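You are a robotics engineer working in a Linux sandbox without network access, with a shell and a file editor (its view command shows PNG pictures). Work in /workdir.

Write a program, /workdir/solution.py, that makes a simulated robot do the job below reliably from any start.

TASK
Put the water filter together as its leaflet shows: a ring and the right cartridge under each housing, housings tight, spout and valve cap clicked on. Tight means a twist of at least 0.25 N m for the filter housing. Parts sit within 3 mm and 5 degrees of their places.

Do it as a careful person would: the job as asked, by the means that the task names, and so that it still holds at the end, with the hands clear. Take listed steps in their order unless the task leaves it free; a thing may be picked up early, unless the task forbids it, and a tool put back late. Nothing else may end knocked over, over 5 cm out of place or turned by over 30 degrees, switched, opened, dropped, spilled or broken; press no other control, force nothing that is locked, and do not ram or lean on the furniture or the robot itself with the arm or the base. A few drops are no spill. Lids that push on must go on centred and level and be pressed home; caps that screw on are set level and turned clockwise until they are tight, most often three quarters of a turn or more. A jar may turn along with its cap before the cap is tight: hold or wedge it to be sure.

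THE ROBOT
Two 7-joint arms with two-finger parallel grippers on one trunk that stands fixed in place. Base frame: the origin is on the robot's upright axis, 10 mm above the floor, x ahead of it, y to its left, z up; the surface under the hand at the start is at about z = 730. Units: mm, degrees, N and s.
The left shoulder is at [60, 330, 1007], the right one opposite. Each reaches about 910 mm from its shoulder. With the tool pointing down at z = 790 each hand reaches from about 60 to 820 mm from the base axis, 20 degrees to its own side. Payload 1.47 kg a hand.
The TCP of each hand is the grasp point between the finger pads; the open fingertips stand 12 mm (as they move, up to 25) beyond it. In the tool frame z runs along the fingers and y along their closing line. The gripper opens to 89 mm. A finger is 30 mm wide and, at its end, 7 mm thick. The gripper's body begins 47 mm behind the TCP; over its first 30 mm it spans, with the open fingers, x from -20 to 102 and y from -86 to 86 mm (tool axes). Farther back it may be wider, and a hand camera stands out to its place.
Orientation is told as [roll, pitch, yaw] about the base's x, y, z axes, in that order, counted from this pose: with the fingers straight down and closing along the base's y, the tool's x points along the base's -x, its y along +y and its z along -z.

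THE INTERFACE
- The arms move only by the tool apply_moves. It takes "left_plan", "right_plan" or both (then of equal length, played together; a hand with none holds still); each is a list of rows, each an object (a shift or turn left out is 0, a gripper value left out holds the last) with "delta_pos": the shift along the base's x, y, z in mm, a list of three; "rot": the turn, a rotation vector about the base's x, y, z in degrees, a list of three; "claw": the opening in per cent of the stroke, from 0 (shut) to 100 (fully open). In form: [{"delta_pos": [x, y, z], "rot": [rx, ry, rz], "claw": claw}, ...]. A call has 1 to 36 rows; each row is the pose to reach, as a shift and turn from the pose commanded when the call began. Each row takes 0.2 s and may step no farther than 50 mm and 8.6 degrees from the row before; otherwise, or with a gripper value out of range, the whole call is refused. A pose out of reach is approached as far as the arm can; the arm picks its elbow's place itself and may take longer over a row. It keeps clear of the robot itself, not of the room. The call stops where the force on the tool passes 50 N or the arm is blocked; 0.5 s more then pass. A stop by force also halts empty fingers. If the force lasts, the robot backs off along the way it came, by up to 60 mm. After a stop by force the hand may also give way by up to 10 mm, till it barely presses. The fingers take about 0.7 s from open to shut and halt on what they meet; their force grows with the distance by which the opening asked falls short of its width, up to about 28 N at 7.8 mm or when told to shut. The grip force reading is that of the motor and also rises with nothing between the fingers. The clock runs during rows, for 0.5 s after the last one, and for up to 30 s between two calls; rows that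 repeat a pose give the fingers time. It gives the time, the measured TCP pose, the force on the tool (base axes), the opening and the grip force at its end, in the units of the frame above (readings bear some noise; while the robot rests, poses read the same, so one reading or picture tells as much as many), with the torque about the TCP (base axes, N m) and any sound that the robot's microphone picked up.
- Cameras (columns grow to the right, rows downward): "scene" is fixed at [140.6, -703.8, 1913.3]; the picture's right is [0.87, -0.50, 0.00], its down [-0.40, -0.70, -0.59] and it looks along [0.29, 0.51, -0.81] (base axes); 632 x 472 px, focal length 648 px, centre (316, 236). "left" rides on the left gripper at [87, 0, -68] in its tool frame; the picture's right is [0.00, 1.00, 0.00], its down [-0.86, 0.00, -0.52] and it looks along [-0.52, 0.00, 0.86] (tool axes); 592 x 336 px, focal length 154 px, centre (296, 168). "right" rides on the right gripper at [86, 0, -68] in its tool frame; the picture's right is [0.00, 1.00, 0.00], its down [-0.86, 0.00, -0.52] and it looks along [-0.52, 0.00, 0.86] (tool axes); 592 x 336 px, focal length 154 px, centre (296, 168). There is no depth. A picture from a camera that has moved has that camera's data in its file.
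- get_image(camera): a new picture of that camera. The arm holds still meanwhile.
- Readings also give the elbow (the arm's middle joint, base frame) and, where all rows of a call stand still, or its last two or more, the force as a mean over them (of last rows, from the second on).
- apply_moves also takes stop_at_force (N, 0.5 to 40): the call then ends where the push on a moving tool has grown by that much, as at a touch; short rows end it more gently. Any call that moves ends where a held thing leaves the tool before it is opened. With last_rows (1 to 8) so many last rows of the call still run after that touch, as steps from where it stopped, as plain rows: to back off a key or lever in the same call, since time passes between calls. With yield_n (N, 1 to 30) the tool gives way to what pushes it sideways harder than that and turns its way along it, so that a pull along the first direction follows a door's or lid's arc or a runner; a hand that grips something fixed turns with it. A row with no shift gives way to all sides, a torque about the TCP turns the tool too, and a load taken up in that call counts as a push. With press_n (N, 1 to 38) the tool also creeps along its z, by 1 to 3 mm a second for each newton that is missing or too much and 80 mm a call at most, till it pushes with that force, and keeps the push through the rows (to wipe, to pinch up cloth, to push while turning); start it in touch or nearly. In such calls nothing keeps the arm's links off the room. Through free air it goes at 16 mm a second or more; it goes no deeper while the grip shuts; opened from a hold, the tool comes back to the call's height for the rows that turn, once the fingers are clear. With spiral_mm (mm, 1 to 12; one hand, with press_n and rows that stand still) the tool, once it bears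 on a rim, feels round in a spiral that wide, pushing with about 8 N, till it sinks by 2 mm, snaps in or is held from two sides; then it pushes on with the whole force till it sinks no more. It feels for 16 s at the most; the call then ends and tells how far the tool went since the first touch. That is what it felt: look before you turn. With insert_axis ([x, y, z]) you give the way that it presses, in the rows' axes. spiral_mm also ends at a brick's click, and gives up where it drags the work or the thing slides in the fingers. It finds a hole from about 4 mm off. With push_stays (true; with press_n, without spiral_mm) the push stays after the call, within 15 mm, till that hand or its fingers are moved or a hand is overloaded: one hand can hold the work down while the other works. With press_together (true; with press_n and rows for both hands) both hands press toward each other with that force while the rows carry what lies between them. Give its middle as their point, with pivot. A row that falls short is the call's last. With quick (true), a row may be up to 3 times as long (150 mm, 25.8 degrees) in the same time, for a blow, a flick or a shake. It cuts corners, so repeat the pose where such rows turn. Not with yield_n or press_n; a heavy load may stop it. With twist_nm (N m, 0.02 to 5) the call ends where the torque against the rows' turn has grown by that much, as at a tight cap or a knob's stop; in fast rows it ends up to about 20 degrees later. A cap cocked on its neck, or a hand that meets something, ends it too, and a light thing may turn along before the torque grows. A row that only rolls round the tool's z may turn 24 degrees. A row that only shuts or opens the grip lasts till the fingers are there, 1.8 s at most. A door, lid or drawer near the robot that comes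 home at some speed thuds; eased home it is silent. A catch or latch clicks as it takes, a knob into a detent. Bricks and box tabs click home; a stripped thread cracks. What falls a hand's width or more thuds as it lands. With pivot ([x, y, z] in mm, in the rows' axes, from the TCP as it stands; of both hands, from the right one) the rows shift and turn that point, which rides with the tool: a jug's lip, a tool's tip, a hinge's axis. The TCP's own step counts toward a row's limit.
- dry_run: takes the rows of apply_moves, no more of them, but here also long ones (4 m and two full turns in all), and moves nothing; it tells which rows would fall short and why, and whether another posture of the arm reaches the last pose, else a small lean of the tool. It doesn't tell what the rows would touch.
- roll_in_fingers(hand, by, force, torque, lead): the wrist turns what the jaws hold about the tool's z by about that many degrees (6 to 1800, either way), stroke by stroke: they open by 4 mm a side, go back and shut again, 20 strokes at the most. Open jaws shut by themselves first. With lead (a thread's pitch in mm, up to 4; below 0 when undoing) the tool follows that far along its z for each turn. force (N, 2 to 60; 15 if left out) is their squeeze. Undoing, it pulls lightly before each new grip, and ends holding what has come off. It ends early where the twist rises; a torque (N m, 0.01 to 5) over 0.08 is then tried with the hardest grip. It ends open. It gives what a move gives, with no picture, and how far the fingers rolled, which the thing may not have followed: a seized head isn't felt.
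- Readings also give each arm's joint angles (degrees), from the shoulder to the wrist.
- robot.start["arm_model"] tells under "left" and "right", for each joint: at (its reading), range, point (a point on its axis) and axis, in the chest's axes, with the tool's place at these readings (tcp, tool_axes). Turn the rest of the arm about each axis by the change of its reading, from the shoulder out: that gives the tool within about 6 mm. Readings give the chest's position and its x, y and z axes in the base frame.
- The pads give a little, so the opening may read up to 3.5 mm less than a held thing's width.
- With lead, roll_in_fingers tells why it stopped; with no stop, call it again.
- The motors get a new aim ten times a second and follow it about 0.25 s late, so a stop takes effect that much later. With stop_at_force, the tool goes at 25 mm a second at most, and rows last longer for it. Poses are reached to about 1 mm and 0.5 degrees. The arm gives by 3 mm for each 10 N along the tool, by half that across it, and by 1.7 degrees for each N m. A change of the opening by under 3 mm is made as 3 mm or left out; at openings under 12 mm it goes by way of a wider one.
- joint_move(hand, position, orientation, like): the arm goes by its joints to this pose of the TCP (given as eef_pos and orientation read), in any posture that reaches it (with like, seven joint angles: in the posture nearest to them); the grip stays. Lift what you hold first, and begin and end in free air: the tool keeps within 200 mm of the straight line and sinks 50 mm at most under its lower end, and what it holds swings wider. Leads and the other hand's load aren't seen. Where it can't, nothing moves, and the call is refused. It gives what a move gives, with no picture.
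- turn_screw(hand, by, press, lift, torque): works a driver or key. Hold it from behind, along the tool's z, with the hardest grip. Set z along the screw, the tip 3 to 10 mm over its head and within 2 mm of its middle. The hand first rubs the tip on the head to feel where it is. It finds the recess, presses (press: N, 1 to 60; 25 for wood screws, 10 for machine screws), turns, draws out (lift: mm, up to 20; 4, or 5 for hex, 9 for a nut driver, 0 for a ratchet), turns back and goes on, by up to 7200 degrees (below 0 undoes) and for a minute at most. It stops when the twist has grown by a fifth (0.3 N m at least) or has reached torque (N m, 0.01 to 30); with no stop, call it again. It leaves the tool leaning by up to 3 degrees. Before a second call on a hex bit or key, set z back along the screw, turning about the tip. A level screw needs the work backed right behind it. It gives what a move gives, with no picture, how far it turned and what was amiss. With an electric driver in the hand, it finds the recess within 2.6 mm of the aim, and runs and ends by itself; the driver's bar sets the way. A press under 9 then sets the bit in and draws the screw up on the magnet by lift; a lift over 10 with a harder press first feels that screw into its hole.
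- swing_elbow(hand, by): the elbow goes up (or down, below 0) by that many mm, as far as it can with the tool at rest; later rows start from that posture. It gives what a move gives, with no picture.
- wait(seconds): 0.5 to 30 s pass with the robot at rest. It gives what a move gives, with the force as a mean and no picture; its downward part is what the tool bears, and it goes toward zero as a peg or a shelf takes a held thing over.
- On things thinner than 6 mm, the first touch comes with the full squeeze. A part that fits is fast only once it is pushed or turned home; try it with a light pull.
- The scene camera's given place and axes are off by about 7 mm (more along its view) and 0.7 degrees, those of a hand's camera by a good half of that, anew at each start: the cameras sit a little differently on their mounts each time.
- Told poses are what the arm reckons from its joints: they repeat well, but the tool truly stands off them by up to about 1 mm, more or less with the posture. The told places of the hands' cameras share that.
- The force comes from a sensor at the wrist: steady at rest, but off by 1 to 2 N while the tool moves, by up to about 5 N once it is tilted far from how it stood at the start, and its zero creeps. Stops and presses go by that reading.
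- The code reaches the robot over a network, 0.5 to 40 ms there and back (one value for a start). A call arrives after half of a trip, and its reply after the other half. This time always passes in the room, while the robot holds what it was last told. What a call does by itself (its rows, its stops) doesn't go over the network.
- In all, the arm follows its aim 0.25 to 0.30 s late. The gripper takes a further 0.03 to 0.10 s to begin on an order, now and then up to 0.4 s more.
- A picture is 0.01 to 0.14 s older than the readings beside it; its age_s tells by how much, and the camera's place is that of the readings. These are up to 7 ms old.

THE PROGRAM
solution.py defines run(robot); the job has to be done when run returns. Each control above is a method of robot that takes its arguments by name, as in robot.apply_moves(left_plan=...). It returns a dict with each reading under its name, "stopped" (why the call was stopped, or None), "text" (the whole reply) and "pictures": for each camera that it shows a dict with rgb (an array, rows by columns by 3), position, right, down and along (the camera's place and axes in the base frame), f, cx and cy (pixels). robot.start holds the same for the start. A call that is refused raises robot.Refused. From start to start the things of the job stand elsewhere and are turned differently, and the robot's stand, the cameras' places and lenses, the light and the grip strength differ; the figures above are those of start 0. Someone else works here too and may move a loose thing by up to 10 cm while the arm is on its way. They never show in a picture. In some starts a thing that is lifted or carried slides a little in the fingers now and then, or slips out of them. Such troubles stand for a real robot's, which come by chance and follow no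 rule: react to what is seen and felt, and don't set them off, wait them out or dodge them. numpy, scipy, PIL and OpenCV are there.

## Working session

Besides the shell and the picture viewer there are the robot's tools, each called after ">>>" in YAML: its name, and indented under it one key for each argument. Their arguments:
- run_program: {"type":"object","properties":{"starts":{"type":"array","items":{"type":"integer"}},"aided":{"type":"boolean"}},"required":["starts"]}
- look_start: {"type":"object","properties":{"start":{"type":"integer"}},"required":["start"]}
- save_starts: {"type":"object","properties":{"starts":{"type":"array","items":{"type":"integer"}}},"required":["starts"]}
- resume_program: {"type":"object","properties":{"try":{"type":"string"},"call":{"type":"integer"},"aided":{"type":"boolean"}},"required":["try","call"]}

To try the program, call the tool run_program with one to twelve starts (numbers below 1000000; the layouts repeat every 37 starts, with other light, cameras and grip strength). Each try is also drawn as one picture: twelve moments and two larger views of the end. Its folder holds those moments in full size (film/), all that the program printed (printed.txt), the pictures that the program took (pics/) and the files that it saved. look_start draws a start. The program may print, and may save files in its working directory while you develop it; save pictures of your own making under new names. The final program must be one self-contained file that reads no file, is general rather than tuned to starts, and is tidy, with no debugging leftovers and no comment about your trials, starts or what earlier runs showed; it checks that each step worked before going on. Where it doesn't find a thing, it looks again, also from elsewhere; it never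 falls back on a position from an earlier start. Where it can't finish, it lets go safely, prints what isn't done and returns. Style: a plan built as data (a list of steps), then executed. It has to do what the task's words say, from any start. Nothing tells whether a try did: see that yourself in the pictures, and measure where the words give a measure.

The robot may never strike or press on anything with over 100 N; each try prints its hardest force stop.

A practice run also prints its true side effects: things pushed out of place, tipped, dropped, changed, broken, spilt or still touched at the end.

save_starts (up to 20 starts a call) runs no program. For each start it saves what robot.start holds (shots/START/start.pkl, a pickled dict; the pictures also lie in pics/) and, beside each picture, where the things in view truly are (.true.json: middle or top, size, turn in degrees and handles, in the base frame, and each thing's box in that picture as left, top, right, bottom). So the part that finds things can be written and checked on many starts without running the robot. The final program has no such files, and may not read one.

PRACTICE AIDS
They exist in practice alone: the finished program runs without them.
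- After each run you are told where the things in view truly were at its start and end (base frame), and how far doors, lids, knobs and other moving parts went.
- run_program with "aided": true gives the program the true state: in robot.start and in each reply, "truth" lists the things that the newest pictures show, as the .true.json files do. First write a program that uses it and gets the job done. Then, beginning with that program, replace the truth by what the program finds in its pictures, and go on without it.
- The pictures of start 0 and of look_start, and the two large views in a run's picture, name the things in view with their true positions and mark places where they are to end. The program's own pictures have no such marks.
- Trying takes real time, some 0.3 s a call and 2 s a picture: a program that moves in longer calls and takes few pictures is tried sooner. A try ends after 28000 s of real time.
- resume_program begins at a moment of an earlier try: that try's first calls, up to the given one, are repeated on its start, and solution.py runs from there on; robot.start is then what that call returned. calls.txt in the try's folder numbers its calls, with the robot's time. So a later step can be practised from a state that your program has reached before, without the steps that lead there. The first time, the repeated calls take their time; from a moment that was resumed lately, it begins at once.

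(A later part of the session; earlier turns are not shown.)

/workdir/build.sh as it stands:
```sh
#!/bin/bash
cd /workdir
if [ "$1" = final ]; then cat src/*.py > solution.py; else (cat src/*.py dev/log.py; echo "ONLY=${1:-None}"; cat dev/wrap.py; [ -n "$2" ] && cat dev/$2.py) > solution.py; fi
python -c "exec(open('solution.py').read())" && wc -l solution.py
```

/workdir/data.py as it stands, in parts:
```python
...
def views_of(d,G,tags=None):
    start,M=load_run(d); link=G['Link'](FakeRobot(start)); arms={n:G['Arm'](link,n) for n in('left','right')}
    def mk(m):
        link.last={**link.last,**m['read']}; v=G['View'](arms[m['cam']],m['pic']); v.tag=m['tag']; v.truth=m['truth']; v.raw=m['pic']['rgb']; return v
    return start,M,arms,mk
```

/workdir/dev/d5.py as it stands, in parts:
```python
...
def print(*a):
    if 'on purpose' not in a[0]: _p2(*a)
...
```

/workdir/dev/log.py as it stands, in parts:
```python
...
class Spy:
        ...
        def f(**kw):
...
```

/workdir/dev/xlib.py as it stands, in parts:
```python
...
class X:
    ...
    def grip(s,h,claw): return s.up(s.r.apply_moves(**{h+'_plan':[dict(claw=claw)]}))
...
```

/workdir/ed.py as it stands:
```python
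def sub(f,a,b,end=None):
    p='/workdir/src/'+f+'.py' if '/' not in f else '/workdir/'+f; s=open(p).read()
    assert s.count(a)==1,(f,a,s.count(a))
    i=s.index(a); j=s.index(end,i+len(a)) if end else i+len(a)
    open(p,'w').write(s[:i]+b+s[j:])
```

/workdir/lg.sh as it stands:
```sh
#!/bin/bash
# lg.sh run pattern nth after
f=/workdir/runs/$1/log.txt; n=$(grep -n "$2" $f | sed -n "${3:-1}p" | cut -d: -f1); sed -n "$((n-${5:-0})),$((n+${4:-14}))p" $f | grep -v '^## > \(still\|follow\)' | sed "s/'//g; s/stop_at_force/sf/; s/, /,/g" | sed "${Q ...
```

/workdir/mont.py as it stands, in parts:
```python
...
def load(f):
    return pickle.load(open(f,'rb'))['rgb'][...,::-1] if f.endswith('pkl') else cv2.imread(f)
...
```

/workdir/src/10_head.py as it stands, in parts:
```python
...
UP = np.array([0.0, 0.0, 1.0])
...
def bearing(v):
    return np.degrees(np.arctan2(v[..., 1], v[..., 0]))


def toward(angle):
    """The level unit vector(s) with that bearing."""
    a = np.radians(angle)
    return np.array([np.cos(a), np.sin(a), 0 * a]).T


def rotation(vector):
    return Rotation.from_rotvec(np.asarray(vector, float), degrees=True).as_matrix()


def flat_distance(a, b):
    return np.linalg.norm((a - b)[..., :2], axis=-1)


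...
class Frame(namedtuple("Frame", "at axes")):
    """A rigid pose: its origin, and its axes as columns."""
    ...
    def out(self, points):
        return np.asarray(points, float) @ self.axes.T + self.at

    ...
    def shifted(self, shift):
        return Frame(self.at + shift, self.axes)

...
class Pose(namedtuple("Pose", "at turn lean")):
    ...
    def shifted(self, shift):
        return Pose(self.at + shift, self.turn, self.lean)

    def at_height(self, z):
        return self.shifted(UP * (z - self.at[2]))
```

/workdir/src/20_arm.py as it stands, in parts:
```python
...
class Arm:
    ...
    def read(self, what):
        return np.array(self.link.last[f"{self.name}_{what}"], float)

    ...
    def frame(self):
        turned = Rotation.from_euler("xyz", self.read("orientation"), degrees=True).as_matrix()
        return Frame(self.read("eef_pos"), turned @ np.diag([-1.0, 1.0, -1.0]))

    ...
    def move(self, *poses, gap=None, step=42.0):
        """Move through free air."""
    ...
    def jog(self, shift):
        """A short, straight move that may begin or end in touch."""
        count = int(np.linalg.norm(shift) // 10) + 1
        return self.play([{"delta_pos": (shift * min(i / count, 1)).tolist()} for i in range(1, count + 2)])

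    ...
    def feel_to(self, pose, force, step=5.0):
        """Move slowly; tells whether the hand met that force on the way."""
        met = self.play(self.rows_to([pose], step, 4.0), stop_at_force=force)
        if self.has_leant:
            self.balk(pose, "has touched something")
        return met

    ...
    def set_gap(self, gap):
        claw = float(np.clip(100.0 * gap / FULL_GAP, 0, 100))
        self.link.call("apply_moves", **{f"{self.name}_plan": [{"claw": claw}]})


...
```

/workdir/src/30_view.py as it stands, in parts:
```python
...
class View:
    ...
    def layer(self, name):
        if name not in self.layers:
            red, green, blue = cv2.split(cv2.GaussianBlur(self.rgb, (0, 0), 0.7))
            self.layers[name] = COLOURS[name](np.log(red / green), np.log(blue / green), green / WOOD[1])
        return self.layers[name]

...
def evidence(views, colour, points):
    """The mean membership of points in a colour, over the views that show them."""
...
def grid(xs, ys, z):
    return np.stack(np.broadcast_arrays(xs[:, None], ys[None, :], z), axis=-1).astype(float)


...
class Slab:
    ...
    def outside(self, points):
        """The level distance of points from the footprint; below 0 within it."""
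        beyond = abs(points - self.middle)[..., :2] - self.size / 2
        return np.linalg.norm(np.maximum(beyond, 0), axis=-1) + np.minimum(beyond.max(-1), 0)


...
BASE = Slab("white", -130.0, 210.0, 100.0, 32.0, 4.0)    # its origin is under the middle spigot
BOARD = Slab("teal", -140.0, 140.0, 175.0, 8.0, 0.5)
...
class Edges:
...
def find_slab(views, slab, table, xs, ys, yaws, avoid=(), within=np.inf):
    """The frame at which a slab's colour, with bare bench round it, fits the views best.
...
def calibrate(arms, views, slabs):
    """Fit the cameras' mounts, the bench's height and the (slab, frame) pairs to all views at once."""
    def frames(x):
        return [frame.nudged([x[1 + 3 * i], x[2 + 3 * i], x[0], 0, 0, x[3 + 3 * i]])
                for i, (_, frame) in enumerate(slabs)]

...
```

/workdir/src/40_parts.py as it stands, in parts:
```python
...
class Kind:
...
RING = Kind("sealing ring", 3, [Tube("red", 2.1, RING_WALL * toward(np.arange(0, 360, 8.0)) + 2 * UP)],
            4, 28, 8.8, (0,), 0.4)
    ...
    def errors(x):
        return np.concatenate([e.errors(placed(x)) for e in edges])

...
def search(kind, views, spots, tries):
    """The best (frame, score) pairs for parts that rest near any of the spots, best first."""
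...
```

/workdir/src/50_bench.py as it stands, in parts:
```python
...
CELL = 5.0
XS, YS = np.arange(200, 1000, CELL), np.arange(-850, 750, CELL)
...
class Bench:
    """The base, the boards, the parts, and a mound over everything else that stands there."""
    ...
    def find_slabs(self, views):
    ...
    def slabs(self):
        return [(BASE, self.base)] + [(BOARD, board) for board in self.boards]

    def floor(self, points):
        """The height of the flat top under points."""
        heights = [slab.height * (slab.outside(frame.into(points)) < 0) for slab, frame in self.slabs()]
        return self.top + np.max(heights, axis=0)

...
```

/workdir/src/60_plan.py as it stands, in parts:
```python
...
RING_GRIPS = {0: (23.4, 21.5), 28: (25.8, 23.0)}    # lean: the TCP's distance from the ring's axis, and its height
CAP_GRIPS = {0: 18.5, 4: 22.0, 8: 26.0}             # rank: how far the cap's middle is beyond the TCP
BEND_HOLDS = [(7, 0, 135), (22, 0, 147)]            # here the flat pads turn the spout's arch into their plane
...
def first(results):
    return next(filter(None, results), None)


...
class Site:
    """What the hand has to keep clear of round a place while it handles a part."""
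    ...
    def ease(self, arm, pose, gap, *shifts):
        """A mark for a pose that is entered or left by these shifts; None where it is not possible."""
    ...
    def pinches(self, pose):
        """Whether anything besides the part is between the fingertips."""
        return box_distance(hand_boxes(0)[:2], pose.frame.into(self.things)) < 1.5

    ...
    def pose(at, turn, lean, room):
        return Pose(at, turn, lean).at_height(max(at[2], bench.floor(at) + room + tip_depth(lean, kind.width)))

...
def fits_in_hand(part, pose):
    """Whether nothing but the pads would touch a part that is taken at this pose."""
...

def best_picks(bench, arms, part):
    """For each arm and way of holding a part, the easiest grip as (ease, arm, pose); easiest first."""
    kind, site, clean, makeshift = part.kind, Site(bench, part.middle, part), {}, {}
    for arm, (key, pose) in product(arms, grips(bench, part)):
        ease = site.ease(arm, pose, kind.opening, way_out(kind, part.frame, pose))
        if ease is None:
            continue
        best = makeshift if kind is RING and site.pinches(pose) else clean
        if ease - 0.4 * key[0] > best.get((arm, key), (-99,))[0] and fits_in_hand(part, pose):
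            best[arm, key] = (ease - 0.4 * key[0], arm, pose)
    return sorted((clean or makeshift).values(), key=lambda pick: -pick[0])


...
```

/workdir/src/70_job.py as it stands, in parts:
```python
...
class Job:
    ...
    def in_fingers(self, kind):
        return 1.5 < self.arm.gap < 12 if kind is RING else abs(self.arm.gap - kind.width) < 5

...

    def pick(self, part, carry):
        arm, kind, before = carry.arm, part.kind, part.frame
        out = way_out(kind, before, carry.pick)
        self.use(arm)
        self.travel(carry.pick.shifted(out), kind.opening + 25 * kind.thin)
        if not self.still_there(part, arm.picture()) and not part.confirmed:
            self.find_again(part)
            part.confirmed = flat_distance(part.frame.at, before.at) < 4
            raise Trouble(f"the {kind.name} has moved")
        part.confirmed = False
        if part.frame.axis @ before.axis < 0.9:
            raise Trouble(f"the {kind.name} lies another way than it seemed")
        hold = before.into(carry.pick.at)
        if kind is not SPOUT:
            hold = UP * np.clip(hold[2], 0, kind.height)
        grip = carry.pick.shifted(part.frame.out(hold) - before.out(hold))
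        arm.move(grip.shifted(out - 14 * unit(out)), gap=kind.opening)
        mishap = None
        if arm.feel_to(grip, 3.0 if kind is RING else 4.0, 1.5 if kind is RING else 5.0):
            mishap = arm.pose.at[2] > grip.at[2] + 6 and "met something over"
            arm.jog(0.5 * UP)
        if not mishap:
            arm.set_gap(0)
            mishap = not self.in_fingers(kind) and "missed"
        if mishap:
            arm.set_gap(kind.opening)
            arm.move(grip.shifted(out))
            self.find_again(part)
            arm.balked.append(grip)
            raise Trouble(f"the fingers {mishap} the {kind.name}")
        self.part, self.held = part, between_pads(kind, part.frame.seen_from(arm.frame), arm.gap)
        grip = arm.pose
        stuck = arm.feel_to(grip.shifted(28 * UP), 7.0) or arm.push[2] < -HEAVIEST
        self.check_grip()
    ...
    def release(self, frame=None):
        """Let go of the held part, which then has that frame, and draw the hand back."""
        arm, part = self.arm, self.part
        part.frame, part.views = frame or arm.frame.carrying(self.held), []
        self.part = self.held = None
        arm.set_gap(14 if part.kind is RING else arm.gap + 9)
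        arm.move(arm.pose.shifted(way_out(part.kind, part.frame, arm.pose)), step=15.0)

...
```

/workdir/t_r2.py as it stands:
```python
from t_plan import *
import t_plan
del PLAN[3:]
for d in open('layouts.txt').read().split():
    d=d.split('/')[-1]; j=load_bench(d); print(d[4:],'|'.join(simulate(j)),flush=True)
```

```bash
cd /workdir && W=200 ./lg.sh 034_start137 'calibrate' 1 4 4; cat data.py | head -60; cat lib.py | head -20
```

```text
import pickle,cv2,glob,numpy as np
def load_run(d):
    start,meta=pickle.load(open(f'runs/{d}/meta.pkl','rb'))
    fs=sorted(f for f in glob.glob(f'runs/{d}/pics/*.png') if '/000_' not in f)
    fs.sort(key=lambda f:int(f.split('/')[-1].split('_')[0]))
    fs=fs[len(fs)-len(meta):]
    for m,f in zip(meta,fs):
        assert m['cam'] in f
        m['pic']['rgb']=cv2.imread(f)[...,::-1].copy(); m['file']=f
    if not meta[-1]['read']:
        import re; last={}; by={m['n']:m for m in meta}
        for l in open(f'runs/{d}/log.txt'):
            q=re.search(r' ([lr]) \d+ .*-> (\[.*?\]) (\[.*?\]) F.* g([\d.]+)/',l)
            if q: h={'l':'left','r':'right'}[q[1]]; last.update({h+'_eef_pos':eval(q[2]),h+'_orientation':eval(q[3]),h+'_finger_gap':float(q[4])})
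            if int(l.split()[0]) in by: by[int(l.split()[0])]['read']=dict(last)
    return start,meta
class FakeRobot:
    def __init__(s,start): s.start=start
def views_of(d,G,tags=None):
    start,M=load_run(d); link=G['Link'](FakeRobot(start)); arms={n:G['Arm'](link,n) for n in('left','right')}
    def mk(m):
        link.last={**link.last,**m['read']}; v=G['View'](arms[m['cam']],m['pic']); v.tag=m['tag']; v.truth=m['truth']; v.raw=m['pic']['rgb']; return v
    return start,M,arms,mk
import glob
exec(''.join(open(f).read() for f in sorted(glob.glob('/workdir/src/*.py'))))
np.set_printoptions(precision=2,suppress=True,linewidth=170)sed: invalid option -- '4'
Usage: sed [OPTION]... {script-only-if-no-other-script} [input-file]...

  -n, --quiet, --silent
                 suppress automatic printing of pattern space
      --debug
                 annotate program execution
  -e script, --expression=script
                 add the script to the commands to be executed
  -f script-file, --file=script-file
                 add the contents of script-file to the commands to be executed
  --follow-symlinks
                 follow symlinks when processing in place
  -i[SUFFIX], --in-place[=SUFFIX]
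                 edit files in place (makes backup if SUFFIX supplied)
  -l N, --line-length=N
                 specify the desired line-wrap length for the 'l' command
  --posix
                 disable all GNU extensions.
  -E, -r, --regexp-extended
                 use extended regular expressions in the script
                 (for portability use POSIX -E).
  -s, --separate
                 consider files as separate rather than as a single,
                 continuous long stream.
      --sandbox
                 operate in sandbox mode (disable e/r/w commands).
  -u, --unbuffered
                 load minimal amounts of data from the input files and flush
                 the output buffers more often
  -z, --null-data
                 separate lines by NUL characters
      --help     display this help and exit
      --version  output version information and exit

If no -e, --expression, -f, or --file option is given, then the first
non-option argument is taken as the sed script to interpret.  All
remaining arguments are names of input files; if no input files are
specified, then the standard input is read.

GNU sed home page: <https://www.gnu.org/software/sed/>.
General help using GNU software: <https://www.gnu.org/gethelp/>.
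```

```bash
cd /workdir && export OMP_NUM_THREADS=1 && grep '##' runs/034_start137/log.txt | head -8 | cut -c1-250; cat > t_b.py <<'EOF'
from lib import *; from data import *
import sys
d=sys.argv[1]
start,M,arms,mk=views_of(d,globals())
V=[mk(m) for m in M[:6]]
cells=grid(XS,YS,772)
w=evidence(V,'white',cells); o=evidence(V,'wood',cells)
top=np.concatenate([np.concatenate([v.raw for v in V[:3]],1),np.concatenate([v.raw for v in V[3:]],1)])
lay=np.concatenate([np.concatenate([np.dstack([v.layer('wood'),v.layer('white'),v.layer('white')]) for v in vs],1) for vs in (V[:3],V[3:])])*255
m=cv2.resize(np.dstack([o,w,w])[::-1,::-1]*255,(888,444)); m=np.concatenate([m,0*m],1)
cv2.imwrite('v/a.png',np.concatenate([top,lay,m]).astype(np.uint8)[...,::-1])
print([a.casts for a in arms.values()])
b=find_slab(V,BASE,740,XS,YS,range(0,180,4)); print(b.out(BASE.middle),b.yaw)
EOF
python t_b.py 034_start137
```

```text
## > survey None
## > overview 
## > take_stock 
## < take_stock [('cera', [344.0, 334.0, 784.0], 0), ('carb', [537.0, 363.0, 784.0], 0), ('cott', [448.0, 352.0, 784.0], 0), ('hous', [527.0, 447.0, 786.0], 0), ('hous', [438.0, 436.0, 786.0], 0), ('hous', [349.0, 426.0, 786.0], 0), ('seal', [414.0, 
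## > pick sealing ring [ 503.8 -150.8  748.2] ease 10.1 left lean 0/0 roll 0/76 goal [713.3 134.1 779.8]
## > still_there 
## < still_there (True, '0.97', '')
## < pick (array([-0.6, 23.2, 26.8]), array([  0.1,  -0.1, -57.3]))
[[array([1.38, 1.  , 0.66], dtype=float32), array([1.38, 1.  , 0.66], dtype=float32), array([1.38, 1.  , 0.67], dtype=float32)], [array([1.44, 1.  , 0.63], dtype=float32), array([1.44, 1.  , 0.64], dtype=float32), array([1.43, 1.  , 0.64], dtype=float32)]]
[680. 265. 740.] 96.00000000000001
```

View /workdir/v/a.png

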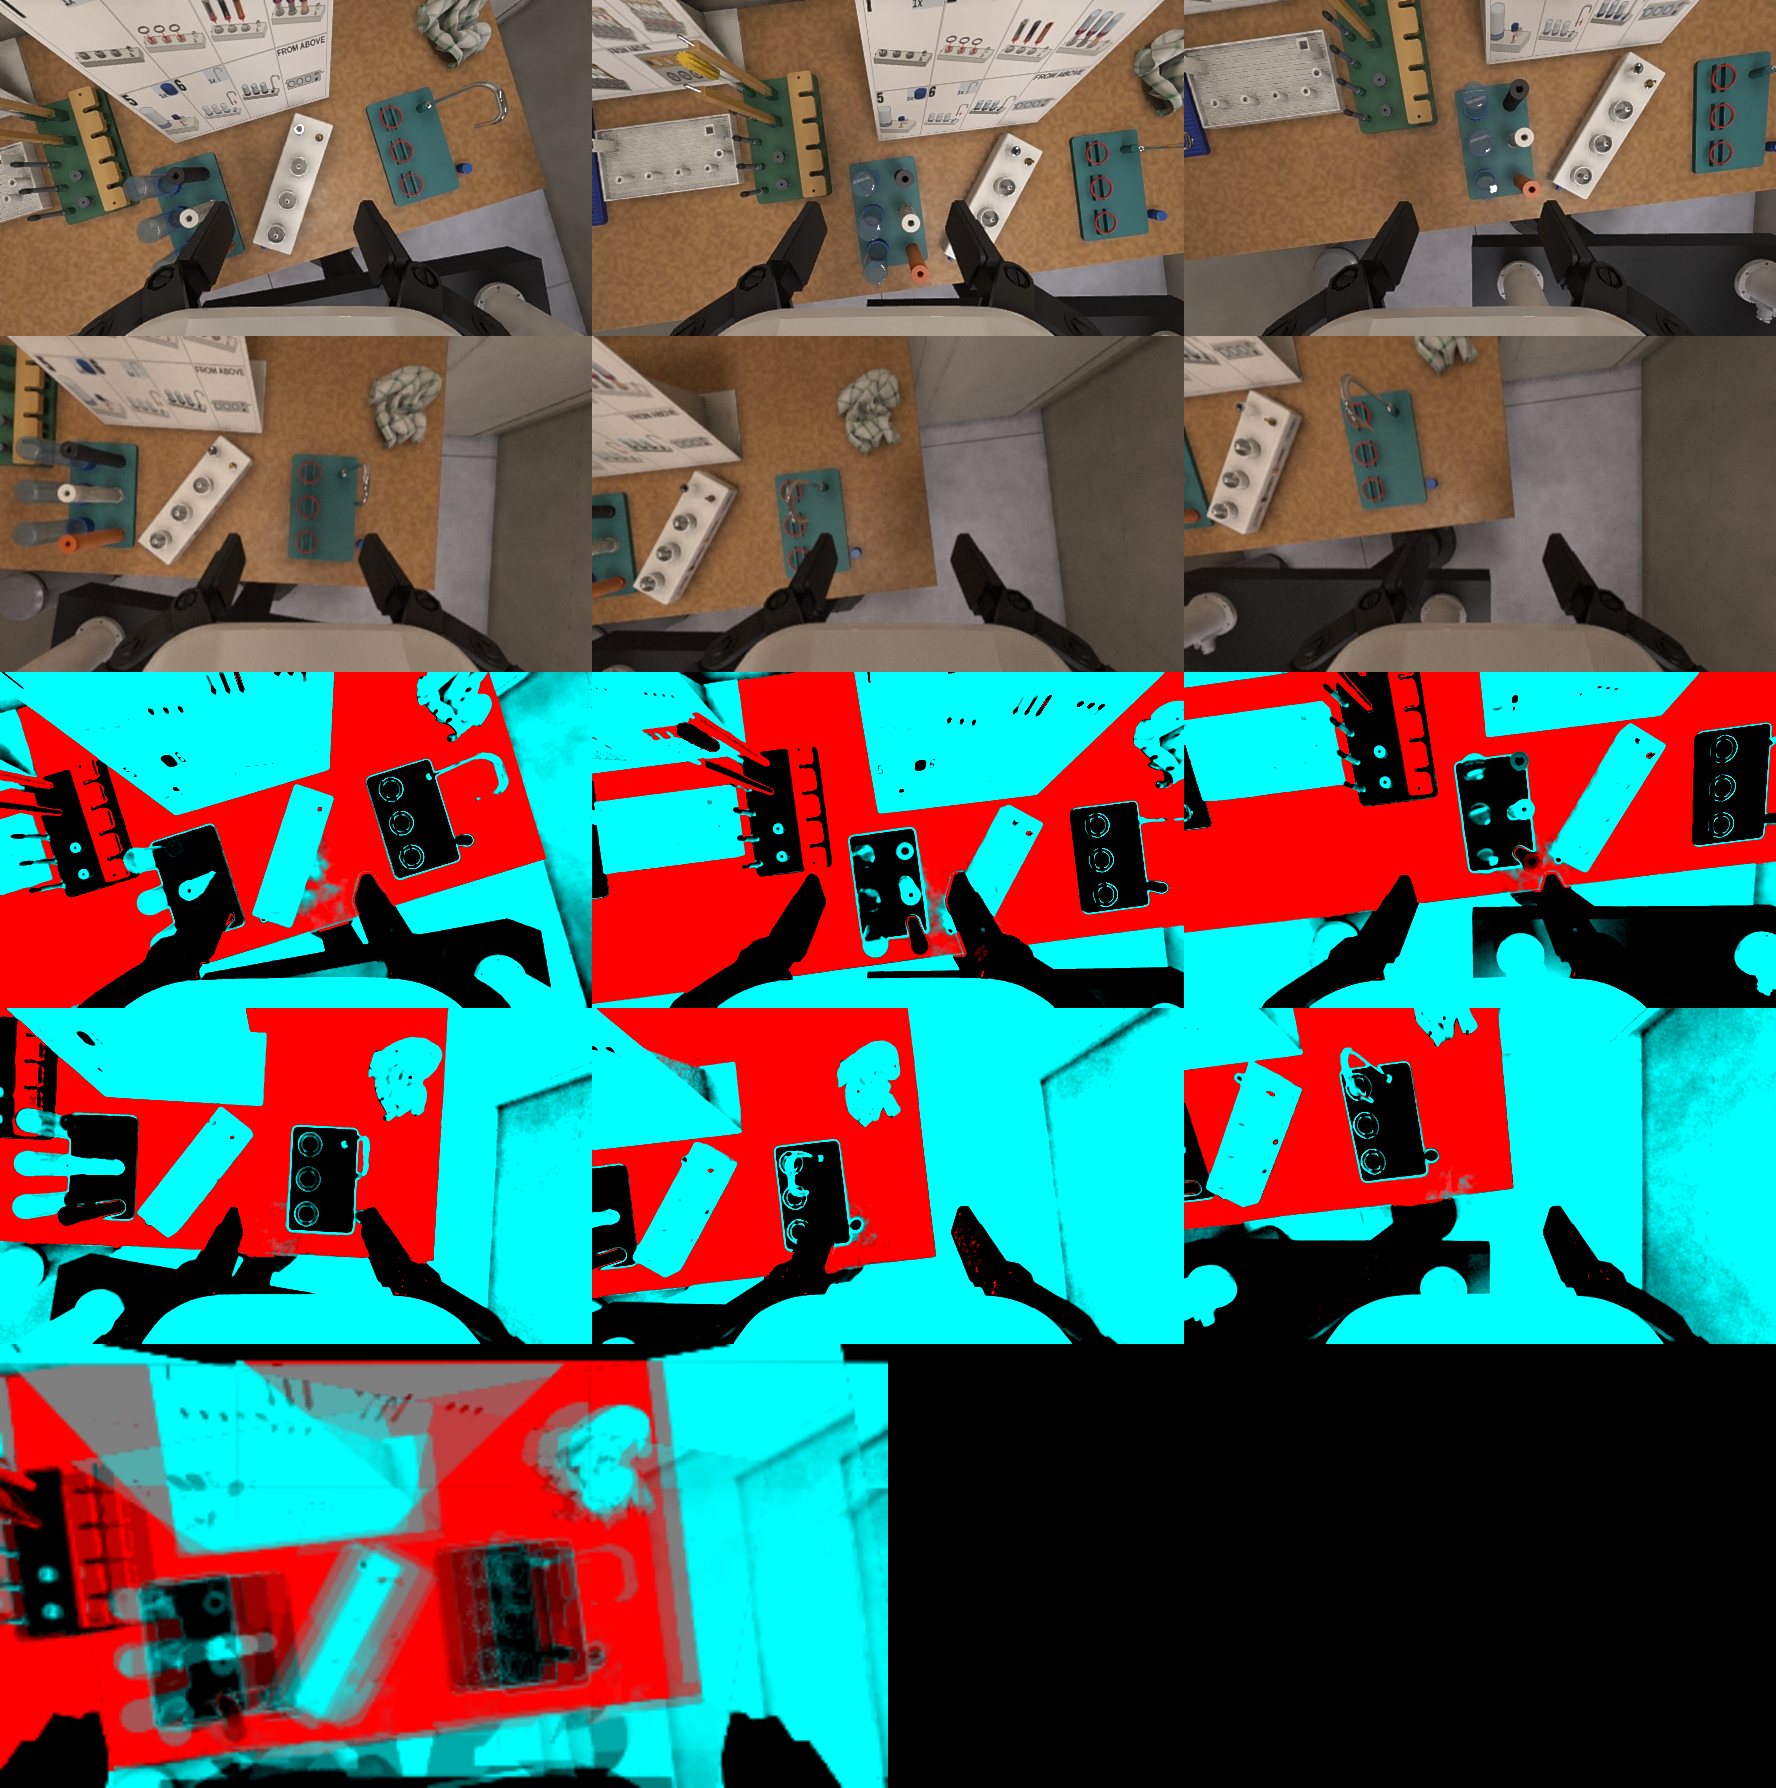

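```bash
cd /workdir && export OMP_NUM_THREADS=1 && cat > t_b2.py <<'EOF'
from lib import *; from data import *
import sys,os
def maps(views,slab,z,yaws,variants):
    cells=grid(XS,YS,z); inside,around=(evidence(views,c,cells).astype(np.float32) for c in (slab.colour,'wood'))
    span=np.arange(-220,221,CELL); f=lambda im,m:cv2.filter2D(im,-1,(m/m.sum()).astype(np.float32),borderType=cv2.BORDER_CONSTANT)
    out={v:0 for v in variants}
    for yaw in yaws:
        p=grid(span,span,0.)@rotation(UP*yaw)+slab.middle; b=slab.outside(p); i=f(inside,b<0)
        for v in variants:
            if v=='old': s=i+f(around,(b>0)&(b<22))
            else:
                band=(b>v[0])&(b<v[1]); A,B=(f(around,band&(s*p[...,1]>0)) for s in(1,-1))
                s=i+np.minimum(A,B) if v[2]==0 else i*np.sqrt(np.maximum(A*B,0)) if v[2]==1 else i*(0.5+np.minimum(A,B))
            out[v]=np.maximum(out[v],s)
    return cells,out
for d in sys.argv[1:]:
    d=d.split('/')[-1]
    try: start,M,arms,mk=views_of(d,globals())
    except Exception as e: continue
    V=[mk(m) for m in M[:6]]
    B=pickle.load(open(sorted(glob.glob(f'runs/{d}/bench*.pkl'),key=lambda f:int(f.split('bench')[1][:-4]))[0],'rb'))
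    tb=Frame(*B['base']).out(BASE.middle) if '137' not in d else np.array([466,139,0.])
    o=[]
    for z,vs in ((772,['old']),(760,[(5,30,0),(5,30,1),(5,30,2)])):
        c,m=maps(V,BASE,z,range(0,180,6),vs)
        for v in vs: r=flat_distance(c,tb); o+=[m[v][r<30].max(),m[v][r>100].max()]
    bs=[Frame(*x).at for x in B['boards']]
    c,m=maps(V,BOARD,748,range(-88,92,6),['old',(5,30,2)])
    r=[flat_distance(c,b) for b in bs]
    for v in m: o+=[min(m[v][q<30].max() for q in r),m[v][np.minimum(*r)>150].max()]
    print(d,*['%.2f'%x for x in o],flush=True)
EOF
ls -d runs/0{28,31,33,34}_start* > /tmp/ds; (python t_b2.py $(head -24 /tmp/ds) > /tmp/b1 & python t_b2.py $(tail -24 /tmp/ds) > /tmp/b2; wait); cat /tmp/b1 /tmp/b2 | python -c "
import sys,numpy as np
L=[l.split() for l in sys.stdin]; A=np.array([l[1:] for l in L],float); print(len(L))
for k in range(0,A.shape[1],2): m=A[:,k]-A[:,k+1]; print(k,'true min',A[:,k].min(),'false max',A[:,k+1].max(),'margins',np.sort(m)[:5].round(2),L[m.argmin()][0])"
```

```text
48
0 true min 1.37 false max 1.46 margins [-0.02  0.07  0.09  0.11  0.11] 034_start137
2 true min 1.51 false max 1.5 margins [0.21 0.23 0.24 0.24 0.24] 034_start141
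4 true min 0.56 false max 0.57 margins [0.13 0.16 0.18 0.2  0.2 ] 034_start141
6 true min 1.0 false max 0.92 margins [0.22 0.22 0.23 0.23 0.3 ] 034_start141
8 true min 1.11 false max 1.09 margins [0.07 0.1  0.1  0.13 0.13] 033_start130
10 true min 0.6 false max 0.47 margins [0.17 0.22 0.22 0.22 0.23] 033_start130
```

```bash
cd /workdir && cat > e1.py <<'EOF'
from ed import sub
sub('30_view', '''    """The frame at which a slab's colour, with bare bench round it, fits the views best.''',
'''    """The frame at which a slab's colour, with bare bench on both sides of it, fits the views best.''')
sub('30_view', 'grid(xs, ys, table + slab.height)', 'grid(xs, ys, table + 0.65 * slab.height)')
sub('30_view', '''    span = np.arange(-200, 201, cell)
''', '''    span = np.arange(-220, 221, cell)

    def mean(image, mask):
        return cv2.filter2D(image, -1, (mask / mask.sum()).astype(np.float32), borderType=cv2.BORDER_CONSTANT)

''')
sub('30_view', '''        beyond = slab.outside(grid(span, span, 0.0) @ rotation(UP * yaw) + slab.middle)
        masks = (beyond < 0, (beyond > 0) & (beyond < 22))
        score = sum(cv2.filter2D(image, -1, (mask / mask.sum()).astype(np.float32), borderType=cv2.BORDER_CONSTANT)
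                    for image, mask in zip((inside, around), masks))
''', '''        local = grid(span, span, 0.0) @ rotation(UP * yaw) + slab.middle
        beyond = slab.outside(local)
        sides = [mean(around, (beyond > 5) & (beyond < 30) & (side * local[..., 1] > 0)) for side in (1, -1)]
        score = mean(inside, beyond < 0) * (0.5 + np.minimum(*sides))
''')
sub('30_view', 'best[0] > 0.85 else None', 'best[0] > 0.4 else None')
sub('30_view', '''    """Fit the cameras' mounts, the bench's height and the (slab, frame) pairs to all views at once."""
''', '''    """Fit the cameras' mounts, the bench's height and the (slab, frame) pairs to all views at once.

    Gives the frames, the median error in pixels, and the least share of a slab's outline that was seen.
    """
''')
sub('30_view', '''    return frames(x), float(np.median(abs(errors(x))))
''', '''    seen, expected = np.reshape([(len(e.points), e.expected) for _, e in edges], (len(slabs), -1, 2)).sum(1).T
    return frames(x), float(np.median(abs(errors(x)))), (seen / (expected + 1)).min()
''')
sub('70_job', '''        (bench.base, *bench.boards), error = calibrate(self.arms, views + close, bench.slabs())
        if error > 0.6:
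''', '''        (bench.base, *bench.boards), error, share = calibrate(self.arms, views + close, bench.slabs())
        if error > 0.6 or share < 0.4:
''')
EOF
python e1.py; export OMP_NUM_THREADS=1; cat > t_b3.py <<'EOF'
from lib import *; from data import *
import sys
for d in sys.argv[1:]:
    d=d.split('/')[-1]
    try: start,M,arms,mk=views_of(d,globals()); B=pickle.load(open(sorted(glob.glob(f'runs/{d}/bench*.pkl'),key=lambda f:int(f.split('bench')[1][:-4]))[0],'rb'))
    except Exception as e: continue
    V=[mk(m) for m in M[:14]]; b=Bench(); b.find_slabs(V[:6])
    if '137' in d and '034' in d:
        f,e,s=calibrate(list(arms.values()),V,[(BASE,Frame(*B['base']))]+b.slabs()[1:]); print('false',e,s)
    f,e,s=calibrate(list(arms.values()),V,b.slabs())
    print(d,'%.2f %.2f'%(e,s),'%.1f'%flat_distance(f[0].out(BASE.middle),Frame(*B['base']).out(BASE.middle)),'%.1f'%max(min(flat_distance(g.at,x[0]) for x in B['boards']) for g in f[1:]),flush=True)
EOF
ls -d runs/0{26,28,31,33,34}_start* > /tmp/ds; (python t_b3.py $(head -30 /tmp/ds) > /tmp/b1 & python t_b3.py $(tail -30 /tmp/ds) > /tmp/b2; wait); grep false /tmp/b2; cat /tmp/b1 /tmp/b2 | grep -v false | sort -k3 -n | head -5; cat /tmp/b1 /tmp/b2 | sort -k4 -n | tail -3;  cat /tmp/b1 /tmp/b2 | sort -k5 -n | tail -2; cat /tmp/b1 /tmp/b2 | wc -l
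```

```text
false 0.2127832799666436 0.4074367088607595
034_start138 0.16 0.43 0.0 0.0
033_start123 0.20 0.48 0.0 0.0
033_start128 0.18 0.51 0.0 0.0
033_start130 0.17 0.52 0.0 0.0
034_start135 0.24 0.52 0.0 0.0
034_start147 0.20 0.60 0.0 0.0
false 0.2127832799666436 0.4074367088607595
034_start137 0.16 0.59 258.7 0.1
false 0.2127832799666436 0.4074367088607595
034_start137 0.16 0.59 258.7 0.1
61
```

```bash
cd /workdir && cat > e1.py <<'EOF'
from ed import sub
sub('30_view', "and the least share of a slab's outline that was seen.", "and the share of each outline that was seen.")
sub('30_view', "(seen / (expected + 1)).min()", "seen / (expected + 1)")
sub('70_job', "error, share = calibrate", "error, shares = calibrate")
sub('70_job', "share < 0.4:", "shares[0] < 0.5:")
EOF
python e1.py; export OMP_NUM_THREADS=1; sed -i "s/%(e,s),/%(e,s[0]),/" t_b3.py; (python t_b3.py $(head -30 /tmp/ds) > /tmp/b1 & python t_b3.py $(tail -30 /tmp/ds) > /tmp/b2; wait); grep false /tmp/b2; cat /tmp/b1 /tmp/b2 | grep -v false | sort -k3 -n | head -5
```

```text
false 0.2127832799666436 [0.41 0.9  0.6 ]
033_start125 0.15 0.79 0.0 0.0
026_start87 0.17 0.84 0.0 0.0
034_start137 0.16 0.85 258.7 0.1
034_start141 0.15 0.86 0.0 0.0
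034_start135 0.24 0.87 0.0 0.0
```

```bash
cd /workdir && cat > t_sl.py <<'EOF'
import re,glob,collections
tot=collections.Counter(); sl=collections.Counter()
for f in sorted(glob.glob('runs/0*_start*/log.txt')):
    d=f.split('/')[1]
    if d[:3] not in('026','028','031','033','034'): continue
    L=open(f).read().split('\n'); cur=None; ev=[]
    for i,l in enumerate(L):
        m=re.match(r'## > pick (\S+).*lean (-?\d+)/',l)
        if m: cur=(m[1],m[2] if m[1]=='sealing' else ''); i0=i
        if l.startswith('## < pick') and cur: tot[cur]+=1; ip=i
        if 'PRINT' in l and 'slipped' in l:
            sl[cur]+=1
            calls=[x for x in L[i0:i] if re.match(r'\d+ t',x)]
            k=[j for j,x in enumerate(calls) if re.search(r'g[\d.]+/2\d',x)][0]
            P=[eval(re.search(r'-> (\[.*?\])',x)[1]) for x in calls[k:]]
            G=[re.search(r' g([\d.]+)/',x)[1] for x in calls[k:]]
            T=[int(x.split()[1][1:]) for x in calls[k:]]
            print(d,cur,'calls',len(P)-1,'t',[t-T[0] for t in T][:6],'gaps',G[:6],'moved',[round(a-b) for a,b in zip(P[-1],P[0])],re.findall(r'STOP \d+',calls[-1]),calls[-1].split()[3])
print(tot);print(sl)
EOF
python t_sl.py
```

```text
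026_start104 ('sealing', '0') calls 1 t [0, 2] gaps ['8.8', '0.0'] moved [0, 1, 27] [] r
026_start108 ('cotton', '') calls 2 t [0, 2, 4] gaps ['36.8', '36.8', '0.0'] moved [-31, -227, 80] [] l
026_start110 ('sealing', '0') calls 2 t [0, 2, 4] gaps ['9.2', '9.2', '0.0'] moved [23, 66, 69] [] r
026_start89 ('sealing', '0') calls 1 t [0, 2] gaps ['9.2', '0.0'] moved [0, 0, 28] [] r
028_start78 ('spout', '') calls 2 t [0, 2, 6] gaps ['10.0', '10.0', '0.0'] moved [-261, 265, 95] [] r
031_start112 ('sealing', '0') calls 2 t [0, 2, 4] gaps ['9.2', '9.2', '0.0'] moved [19, 80, 68] [] l
031_start116 ('sealing', '0') calls 2 t [0, 2, 3] gaps ['9.2', '9.2', '0.0'] moved [-19, 45, 68] [] r
031_start116 ('sealing', '0') calls 1 t [0, 1] gaps ['8.5', '0.0'] moved [0, 1, 11] [] r
031_start117 ('carbon', '') calls 2 t [0, 2, 4] gaps ['35.2', '35.2', '0.0'] moved [-110, -144, 80] [] l
031_start117 ('spout', '') calls 2 t [0, 2, 5] gaps ['9.9', '9.9', '0.0'] moved [42, 85, 96] [] r
031_start121 ('sealing', '28') calls 2 t [0, 2, 5] gaps ['4.8', '4.8', '0.0'] moved [-41, 160, 68] [] r
031_start121 ('sealing', '0') calls 2 t [0, 2, 4] gaps ['8.8', '8.8', '0.0'] moved [-28, 96, 85] [] r
033_start124 ('sealing', '28') calls 2 t [0, 2, 4] gaps ['5.2', '5.2', '0.0'] moved [8, 46, 68] [] l
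033_start132 ('sealing', '0') calls 2 t [0, 2, 5] gaps ['9.2', '9.2', '0.0'] moved [160, 283, 53] [] r
033_start134 ('sealing', '0') calls 1 t [0, 1] gaps ['8.8', '0.0'] moved [-1, 0, 12] [] r
034_start137 ('sealing', '0') calls 2 t [0, 2, 6] gaps ['9.6', '9.6', '0.0'] moved [174, 281, 58] [] l
034_start141 ('sealing', '0') calls 2 t [0, 2, 4] gaps ['8.4', '8.4', '0.0'] moved [-33, 197, 68] [] r
034_start143 ('sealing', '0') calls 1 t [0, 2] gaps ['8.8', '0.0'] moved [0, 0, 28] [] l
034_start143 ('sealing', '0') calls 2 t [0, 2, 3] gaps ['9.1', '9.1', '0.0'] moved [-12, 39, 68] [] r
034_start143 ('housing', '') calls 2 t [0, 2, 4] gaps ['51.5', '51.5', '0.0'] moved [2, -20, 94] [] l
034_start143 ('spout', '') calls 2 t [0, 2, 4] gaps ['9.9', '9.9', '0.0'] moved [-34, 64, 96] [] r
Counter({('housing', ''): 211, ('sealing', '0'): 164, ('spout', ''): 96, ('cotton', ''): 58, ('carbon', ''): 58, ('valve', ''): 58, ('ceramic', ''): 57, ('sealing', '28'): 26})
Counter({('sealing', '0'): 13, ('spout', ''): 3, ('sealing', '28'): 2, ('cotton', ''): 1, ('carbon', ''): 1, ('housing', ''): 1})
```

```bash
cd /workdir && sed -i 's/shares\[0\] < 0.5:/shares[0] < 0.6:/' src/70_job.py && grep -m3 -A1 '< pick' runs/034_start135/log.txt | cut -c1-200; grep -m3 'sight_load' runs/034_start135/log.txt | cut -c1-200; cat > t_sl2.py <<'EOF'
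import re,glob,collections,numpy as np
out=collections.defaultdict(list); n=collections.Counter()
num=lambda s:[float(x) for x in re.findall(r'-?\d+\.\d*',s)]
for f in sorted(glob.glob('runs/0*_start*/log.txt')):
    d=f.split('/')[1]
    if d[:3] not in('026','028','031','033','034'): continue
    cur=None;h=None
    for l in open(f):
        m=re.match(r'## > pick (\S+).*lean (-?\d+)/',l)
        if m: cur=m[1]; lean=m[2]
        if l.startswith('## < pick'): h=num(l)[:3]
        if l.startswith('## < sight_load') and h:
            g=num(l)[:3]; dd=np.array(g)-h; n[cur]+=1
            if np.linalg.norm(dd)>(2.2 if cur in('sealing','valve') else 4) and abs(int(lean))<=10: out[cur].append((d[9:],[float(x) for x in dd.round(0)]))
            h=None
for k in out: print(k,n[k],out[k])
EOF
python t_sl2.py
```

```text
## < pick (array([-11.5, -25.8,  22.7]), array([ 27.1,  -0. , -50.5]))
## > insert 
--
## < pick (array([ 0.5, 23.1, 24.3]), array([  0.2,  -0.2, -57.3]))
## > insert 
--
## < pick (array([ 0.1, 23.1, 26.3]), array([  0.1,   0. , -57.3]))
## > insert 
## > sight_load None
## < sight_load (array([-11.3, -25.7,  23.2]), array([ 27.8,  -0.1, -50.1]), '', '')
## > sight_load None
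sealing 180 [('109', [-0.0, 2.0, -1.0]), ('109', [-1.0, 2.0, -1.0]), ('100', [2.0, -0.0, -0.0]), ('128', [6.0, 1.0, 4.0]), ('137', [-0.0, 1.0, -4.0])]
carbon 57 [('89', [-1.0, 0.0, 20.0])]
ceramic 57 [('140', [-0.0, 1.0, 5.0])]
```

```bash
cd /workdir && cat > t_sl3.py <<'EOF'
import re,glob,collections,numpy as np
R=[]
num=lambda s:[float(x) for x in re.findall(r'-?\d+\.\d*',s)]
for f in sorted(glob.glob('runs/0*_start*/log.txt')):
    d=f.split('/')[1]
    if d[:3] not in('026','028','031','033','034'): continue
    cur=None
    for l in open(f):
        m=re.match(r'## > pick (\S+) \S* ?(\[.*?\]).*lean (-?\d+)/',l)
        if m:
            cur=None
            if m[1]=='sealing' and m[3]=='0': cur=[d,num(m[2])[2],None,0,None]; R.append(cur)
        q=re.search(r'-> (\[.*?\]).* g([\d.]+)/([\d.]+)',l)
        if cur and q and cur[2] is None and float(q[3])>15: cur[2]=eval(q[1])[2]-cur[1]; cur[4]=float(q[3])
        if cur and 'slipped' in l: cur[3]=1
R=[r for r in R if r[2]]
z=np.array([r[2] for r in R]); s=np.array([r[3] for r in R])
for a in np.arange(20,26,.5): k=(z>=a)&(z<a+.5); print(a,k.sum(),s[k].sum())
EOF
python t_sl3.py; sed -n 155,252p src/20_arm.py
```

```text
20.0 0 0
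20.5 0 0
21.0 0 0
21.5 0 0
22.0 2 0
22.5 18 0
23.0 49 4
23.5 44 1
24.0 24 1
24.5 19 2
25.0 9 3
25.5 4 0
    def rows_to(self, poses, step, turn_step):
        origin, last = self.frame, self.pose
        askew = Rotation.from_matrix(last.frame.axes @ origin.axes.T).as_rotvec(degrees=True)
        count = int((np.linalg.norm(askew) + 6) // 7)
        rows = [{"rot": (askew * (i + 1) / count).tolist()} for i in range(count)]
        for pose in poses:
            shift, turn, lean = pose.at - last.at, self.turn_between(last, pose), pose.lean - last.lean
            size = max(np.linalg.norm(shift) / step, np.hypot(turn, lean) / turn_step)
            shares = list(np.arange(1, np.ceil(size) + 1) / max(np.ceil(size), 1)) or [1.0]
            if size > 1:
                shares.insert(-1, 1 - 0.25 / len(shares))
            for s in shares:
                at, axes = Pose(last.at + s * shift, last.turn + s * turn, last.lean + s * lean).frame
                spin = Rotation.from_matrix(axes @ origin.axes.T).as_rotvec(degrees=True)
                rows.append({"delta_pos": (at - origin.at).tolist(), "rot": spin.tolist()})
            last = pose
        return rows

    def play(self, rows, **options):
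        """Run rows of any number; tells whether something stopped them."""
        shift, turn = np.zeros(3), Rotation.identity()
        for i in range(0, len(rows), MAX_ROWS):
            plan = []
            for row in rows[i:i + MAX_ROWS]:
                at = np.array(row.get("delta_pos", np.zeros(3)))
                spin = Rotation.from_rotvec(row.get("rot", np.zeros(3)), degrees=True)
                plan.append({**row, "delta_pos": (at - shift).tolist(),
                             "rot": (spin * turn.inv()).as_rotvec(degrees=True).tolist()})
            if self.link.call("apply_moves", **{f"{self.name}_plan": plan}, **options)["stopped"]:
                return True
            shift, turn = at, spin
        return False

    def move(self, *poses, gap=None, step=42.0):
        """Move through free air."""
        for way in (poses, poses[-1:]):
            rows = self.rows_to(way, step, 7.5)
            rows.append(dict(rows[-1]))
            if gap is not None:
                rows[0]["claw"] = min(100.0, 100.0 * gap / FULL_GAP)
            stopped = self.play(rows) or self.has_leant or np.linalg.norm(self.push) > 7.5
            miss = np.linalg.norm(self.frame.at - poses[-1].at)
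            if stopped or miss < 3:
                break
        if stopped and "left the tool" in self.link.last["text"]:
            raise Trouble("the part has slipped out")
        if stopped or miss > 8:
            self.balk(poses[-1], "was stopped on its way" if stopped else "fell short")
        self.idle = self.read("force")

    def jog(self, shift):
        """A short, straight move that may begin or end in touch."""
        count = int(np.linalg.norm(shift) // 10) + 1
        return self.play([{"delta_pos": (shift * min(i / count, 1)).tolist()} for i in range(1, count + 2)])

    def bear_down(self, force, give=1.0):
        """Take one step toward pushing down with that force, giving way to the side; tells whether it is reached."""
        excess = (self.push - force * UP) * [give, give, 1]
        return np.linalg.norm(excess) < 2.5 or self.jog(np.clip(excess * [0.2, 0.2, 0.45], -2.5, 8))

    def relax(self):
        for _ in range(10):
            if self.bear_down(0):
                return

    def feel_to(self, pose, force, step=5.0):
        """Move slowly; tells whether the hand met that force on the way."""
        met = self.play(self.rows_to([pose], step, 4.0), stop_at_force=force)
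        if self.has_leant:
            self.balk(pose, "has touched something")
        return met

    def picture(self):
        return View(self, self.link.call("get_image", camera=self.name)["pictures"][self.name])

    def set_gap(self, gap):
        claw = float(np.clip(100.0 * gap / FULL_GAP, 0, 100))
        self.link.call("apply_moves", **{f"{self.name}_plan": [{"claw": claw}]})


class Link:
    """The way to the robot; it keeps the last readings and what has been heard."""

    def __init__(self, robot):
        self.robot, self.last, self.heard = robot, robot.start, ""

    def call(self, control, **arguments):
        try:
            reply = getattr(self.robot, control)(**arguments)
        except self.robot.Refused as refusal:
            raise Trouble(f"{control} was refused: {refusal}") from refusal
        self.last = {**self.last, **reply}
        self.heard += " ".join(line for line in reply["text"].splitlines() if line.startswith("heard"))
        return reply
```

```bash
cd /workdir && cat > e1.py <<'EOF'
from ed import sub
sub('60_plan', '''def best_picks(bench, arms, part):''', '''def deeper_grip(site, arm, ring, pose):
    """Where a grip on a ring that lies on rails has room to go down past its wall, a little farther out; or None."""
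    outward = toward(bearing(pose.at - ring.middle))
    poses = [pose.shifted(aside * outward - 4.5 * UP) for aside in (6, 7.5, 9, 10.5)]
    if pose.lean or ring.frame.tilt > 4 or ring.frame.at[2] < site.bench.floor(ring.frame.at) + 6:
        return None
    return first(deep for deep in poses if site.ease(arm, deep, RING_LOOSE) is not None and not site.pinches(deep))


def best_picks(bench, arms, part):''')
sub('60_plan', '''        if ease - 0.4 * key[0] > best.get((arm, key), (-99,))[0] and fits_in_hand(part, pose):
            best[arm, key] = (ease - 0.4 * key[0], arm, pose)
''', '''        ease += 2.5 * bool(kind is RING and deeper_grip(site, arm, part, pose)) - 0.4 * key[0]
        if ease > best.get((arm, key), (-99,))[0] and fits_in_hand(part, pose):
            best[arm, key] = (ease, arm, pose)
''')
sub('60_plan', '''CAP_GRIPS = {''', '''RING_LOOSE = 14.0                                   # the opening at which a ring's wall is just free
CAP_GRIPS = {''')
sub('70_job', "arm.set_gap(14 if part.kind is RING", "arm.set_gap(RING_LOOSE if part.kind is RING")
sub('70_job', '''        mishap = None
        if arm.feel_to(grip, 3.0 if kind is RING else 4.0, 1.5 if kind is RING else 5.0):
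            mishap = arm.pose.at[2] > grip.at[2] + 6 and "met something over"
            arm.jog(0.5 * UP)
        if not mishap:
            arm.set_gap(0)
            mishap = not self.in_fingers(kind) and "missed"
        if mishap:
''', '''        if mishap := self.close_on(part, grip):
''')
sub('70_job', '''    def pick(self, part, carry):''', '''    def close_on(self, part, grip):
        """Feel the way to a grip and shut the fingers; tells what went wrong, if anything."""
        arm, is_ring = self.arm, part.kind is RING
        if arm.feel_to(grip, 3.0 if is_ring else 4.0, 1.5 if is_ring else 5.0):
            arm.jog(0.5 * UP)
            if arm.pose.at[2] > grip.at[2] + 6.5:
                return "met something over"
        if is_ring and (deep := deeper_grip(Site(self.bench, part.middle, part), arm, part, grip)):
            arm.move(deep.at_height(arm.pose.at[2]), gap=RING_LOOSE)
            if arm.feel_to(deep, 3.0, 1.5):
                arm.jog(0.5 * UP)
        arm.set_gap(0)
        return None if self.in_fingers(part.kind) else "missed"

    def pick(self, part, carry):''')
EOF
python e1.py; export OMP_NUM_THREADS=1; python t_r2.py; ./build.sh "[0,1,2]"
```

```text
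start0 sea R0 12|sea R0 12|sea R0 12
start1 sea R0 12|sea R0 12|sea R0 12
start2 sea R0 12|sea R0 12|sea R0 12
start3 sea R0 12|sea R0 11|sea R0 11
start4 sea L28 9|sea R28 9|sea R28 8
start5 sea R0 12|sea R0 12|sea R0 12
start6 sea R0 11|sea R0 11|sea R0 11
start7 sea R0 11|sea R0 11|sea R0 11
start8 sea R0 12|sea R0 12|sea R0 12
start9 sea R0 12|sea R0 12|sea R0 11
start10 sea R0 12|sea R0 12|sea R28 9
start11 sea R0 12|sea R0 12|sea R0 11
start12 sea R0 12|sea R0 12|sea R0 12
start13 sea R0 12|sea R0 12|sea R0 12
start14 sea R0 12|sea R0 12|sea R0 11
start15 sea R0 12|sea R0 12|sea R0 11
start16 sea R0 12|sea R0 12|sea R0 11
start17 sea R0 12|sea R0 12|sea R0 10
start18 sea R0 12|sea R0 12|sea R0 12
start19 sea R0 12|sea R0 12|sea R0 11
start20 sea R0 12|sea R0 12|sea R0 12
start21 sea R0 12|sea R0 11|sea R0 10
start22 sea R0 12|sea R0 11|sea R0 11
start23 sea R0 12|sea R0 11|sea R0 11
start24 sea R0 12|sea R0 12|sea R0 12
start25 sea R0 11|sea R0 11|sea R0 11
start26 sea L0 12|sea R0 12|sea R0 12
start27 sea R0 12|sea R0 12|sea R0 11
start28 sea R0 12|sea R0 12|sea R0 11
start29 sea R0 12|sea R0 12|sea R0 12
start30 sea R0 12|sea R0 12|sea R0 12
start31 sea R0 12|sea R0 11|sea R0 11
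start32 sea L0 12|sea R0 12|sea R0 12
start33 sea R0 12|sea R0 11|sea R0 11
start34 sea R0 12|sea R0 12|sea R0 12
start35 sea R0 12|sea R0 12|sea R0 12
start36 sea R0 12|sea R0 12|sea R0 11
2207 solution.py
```

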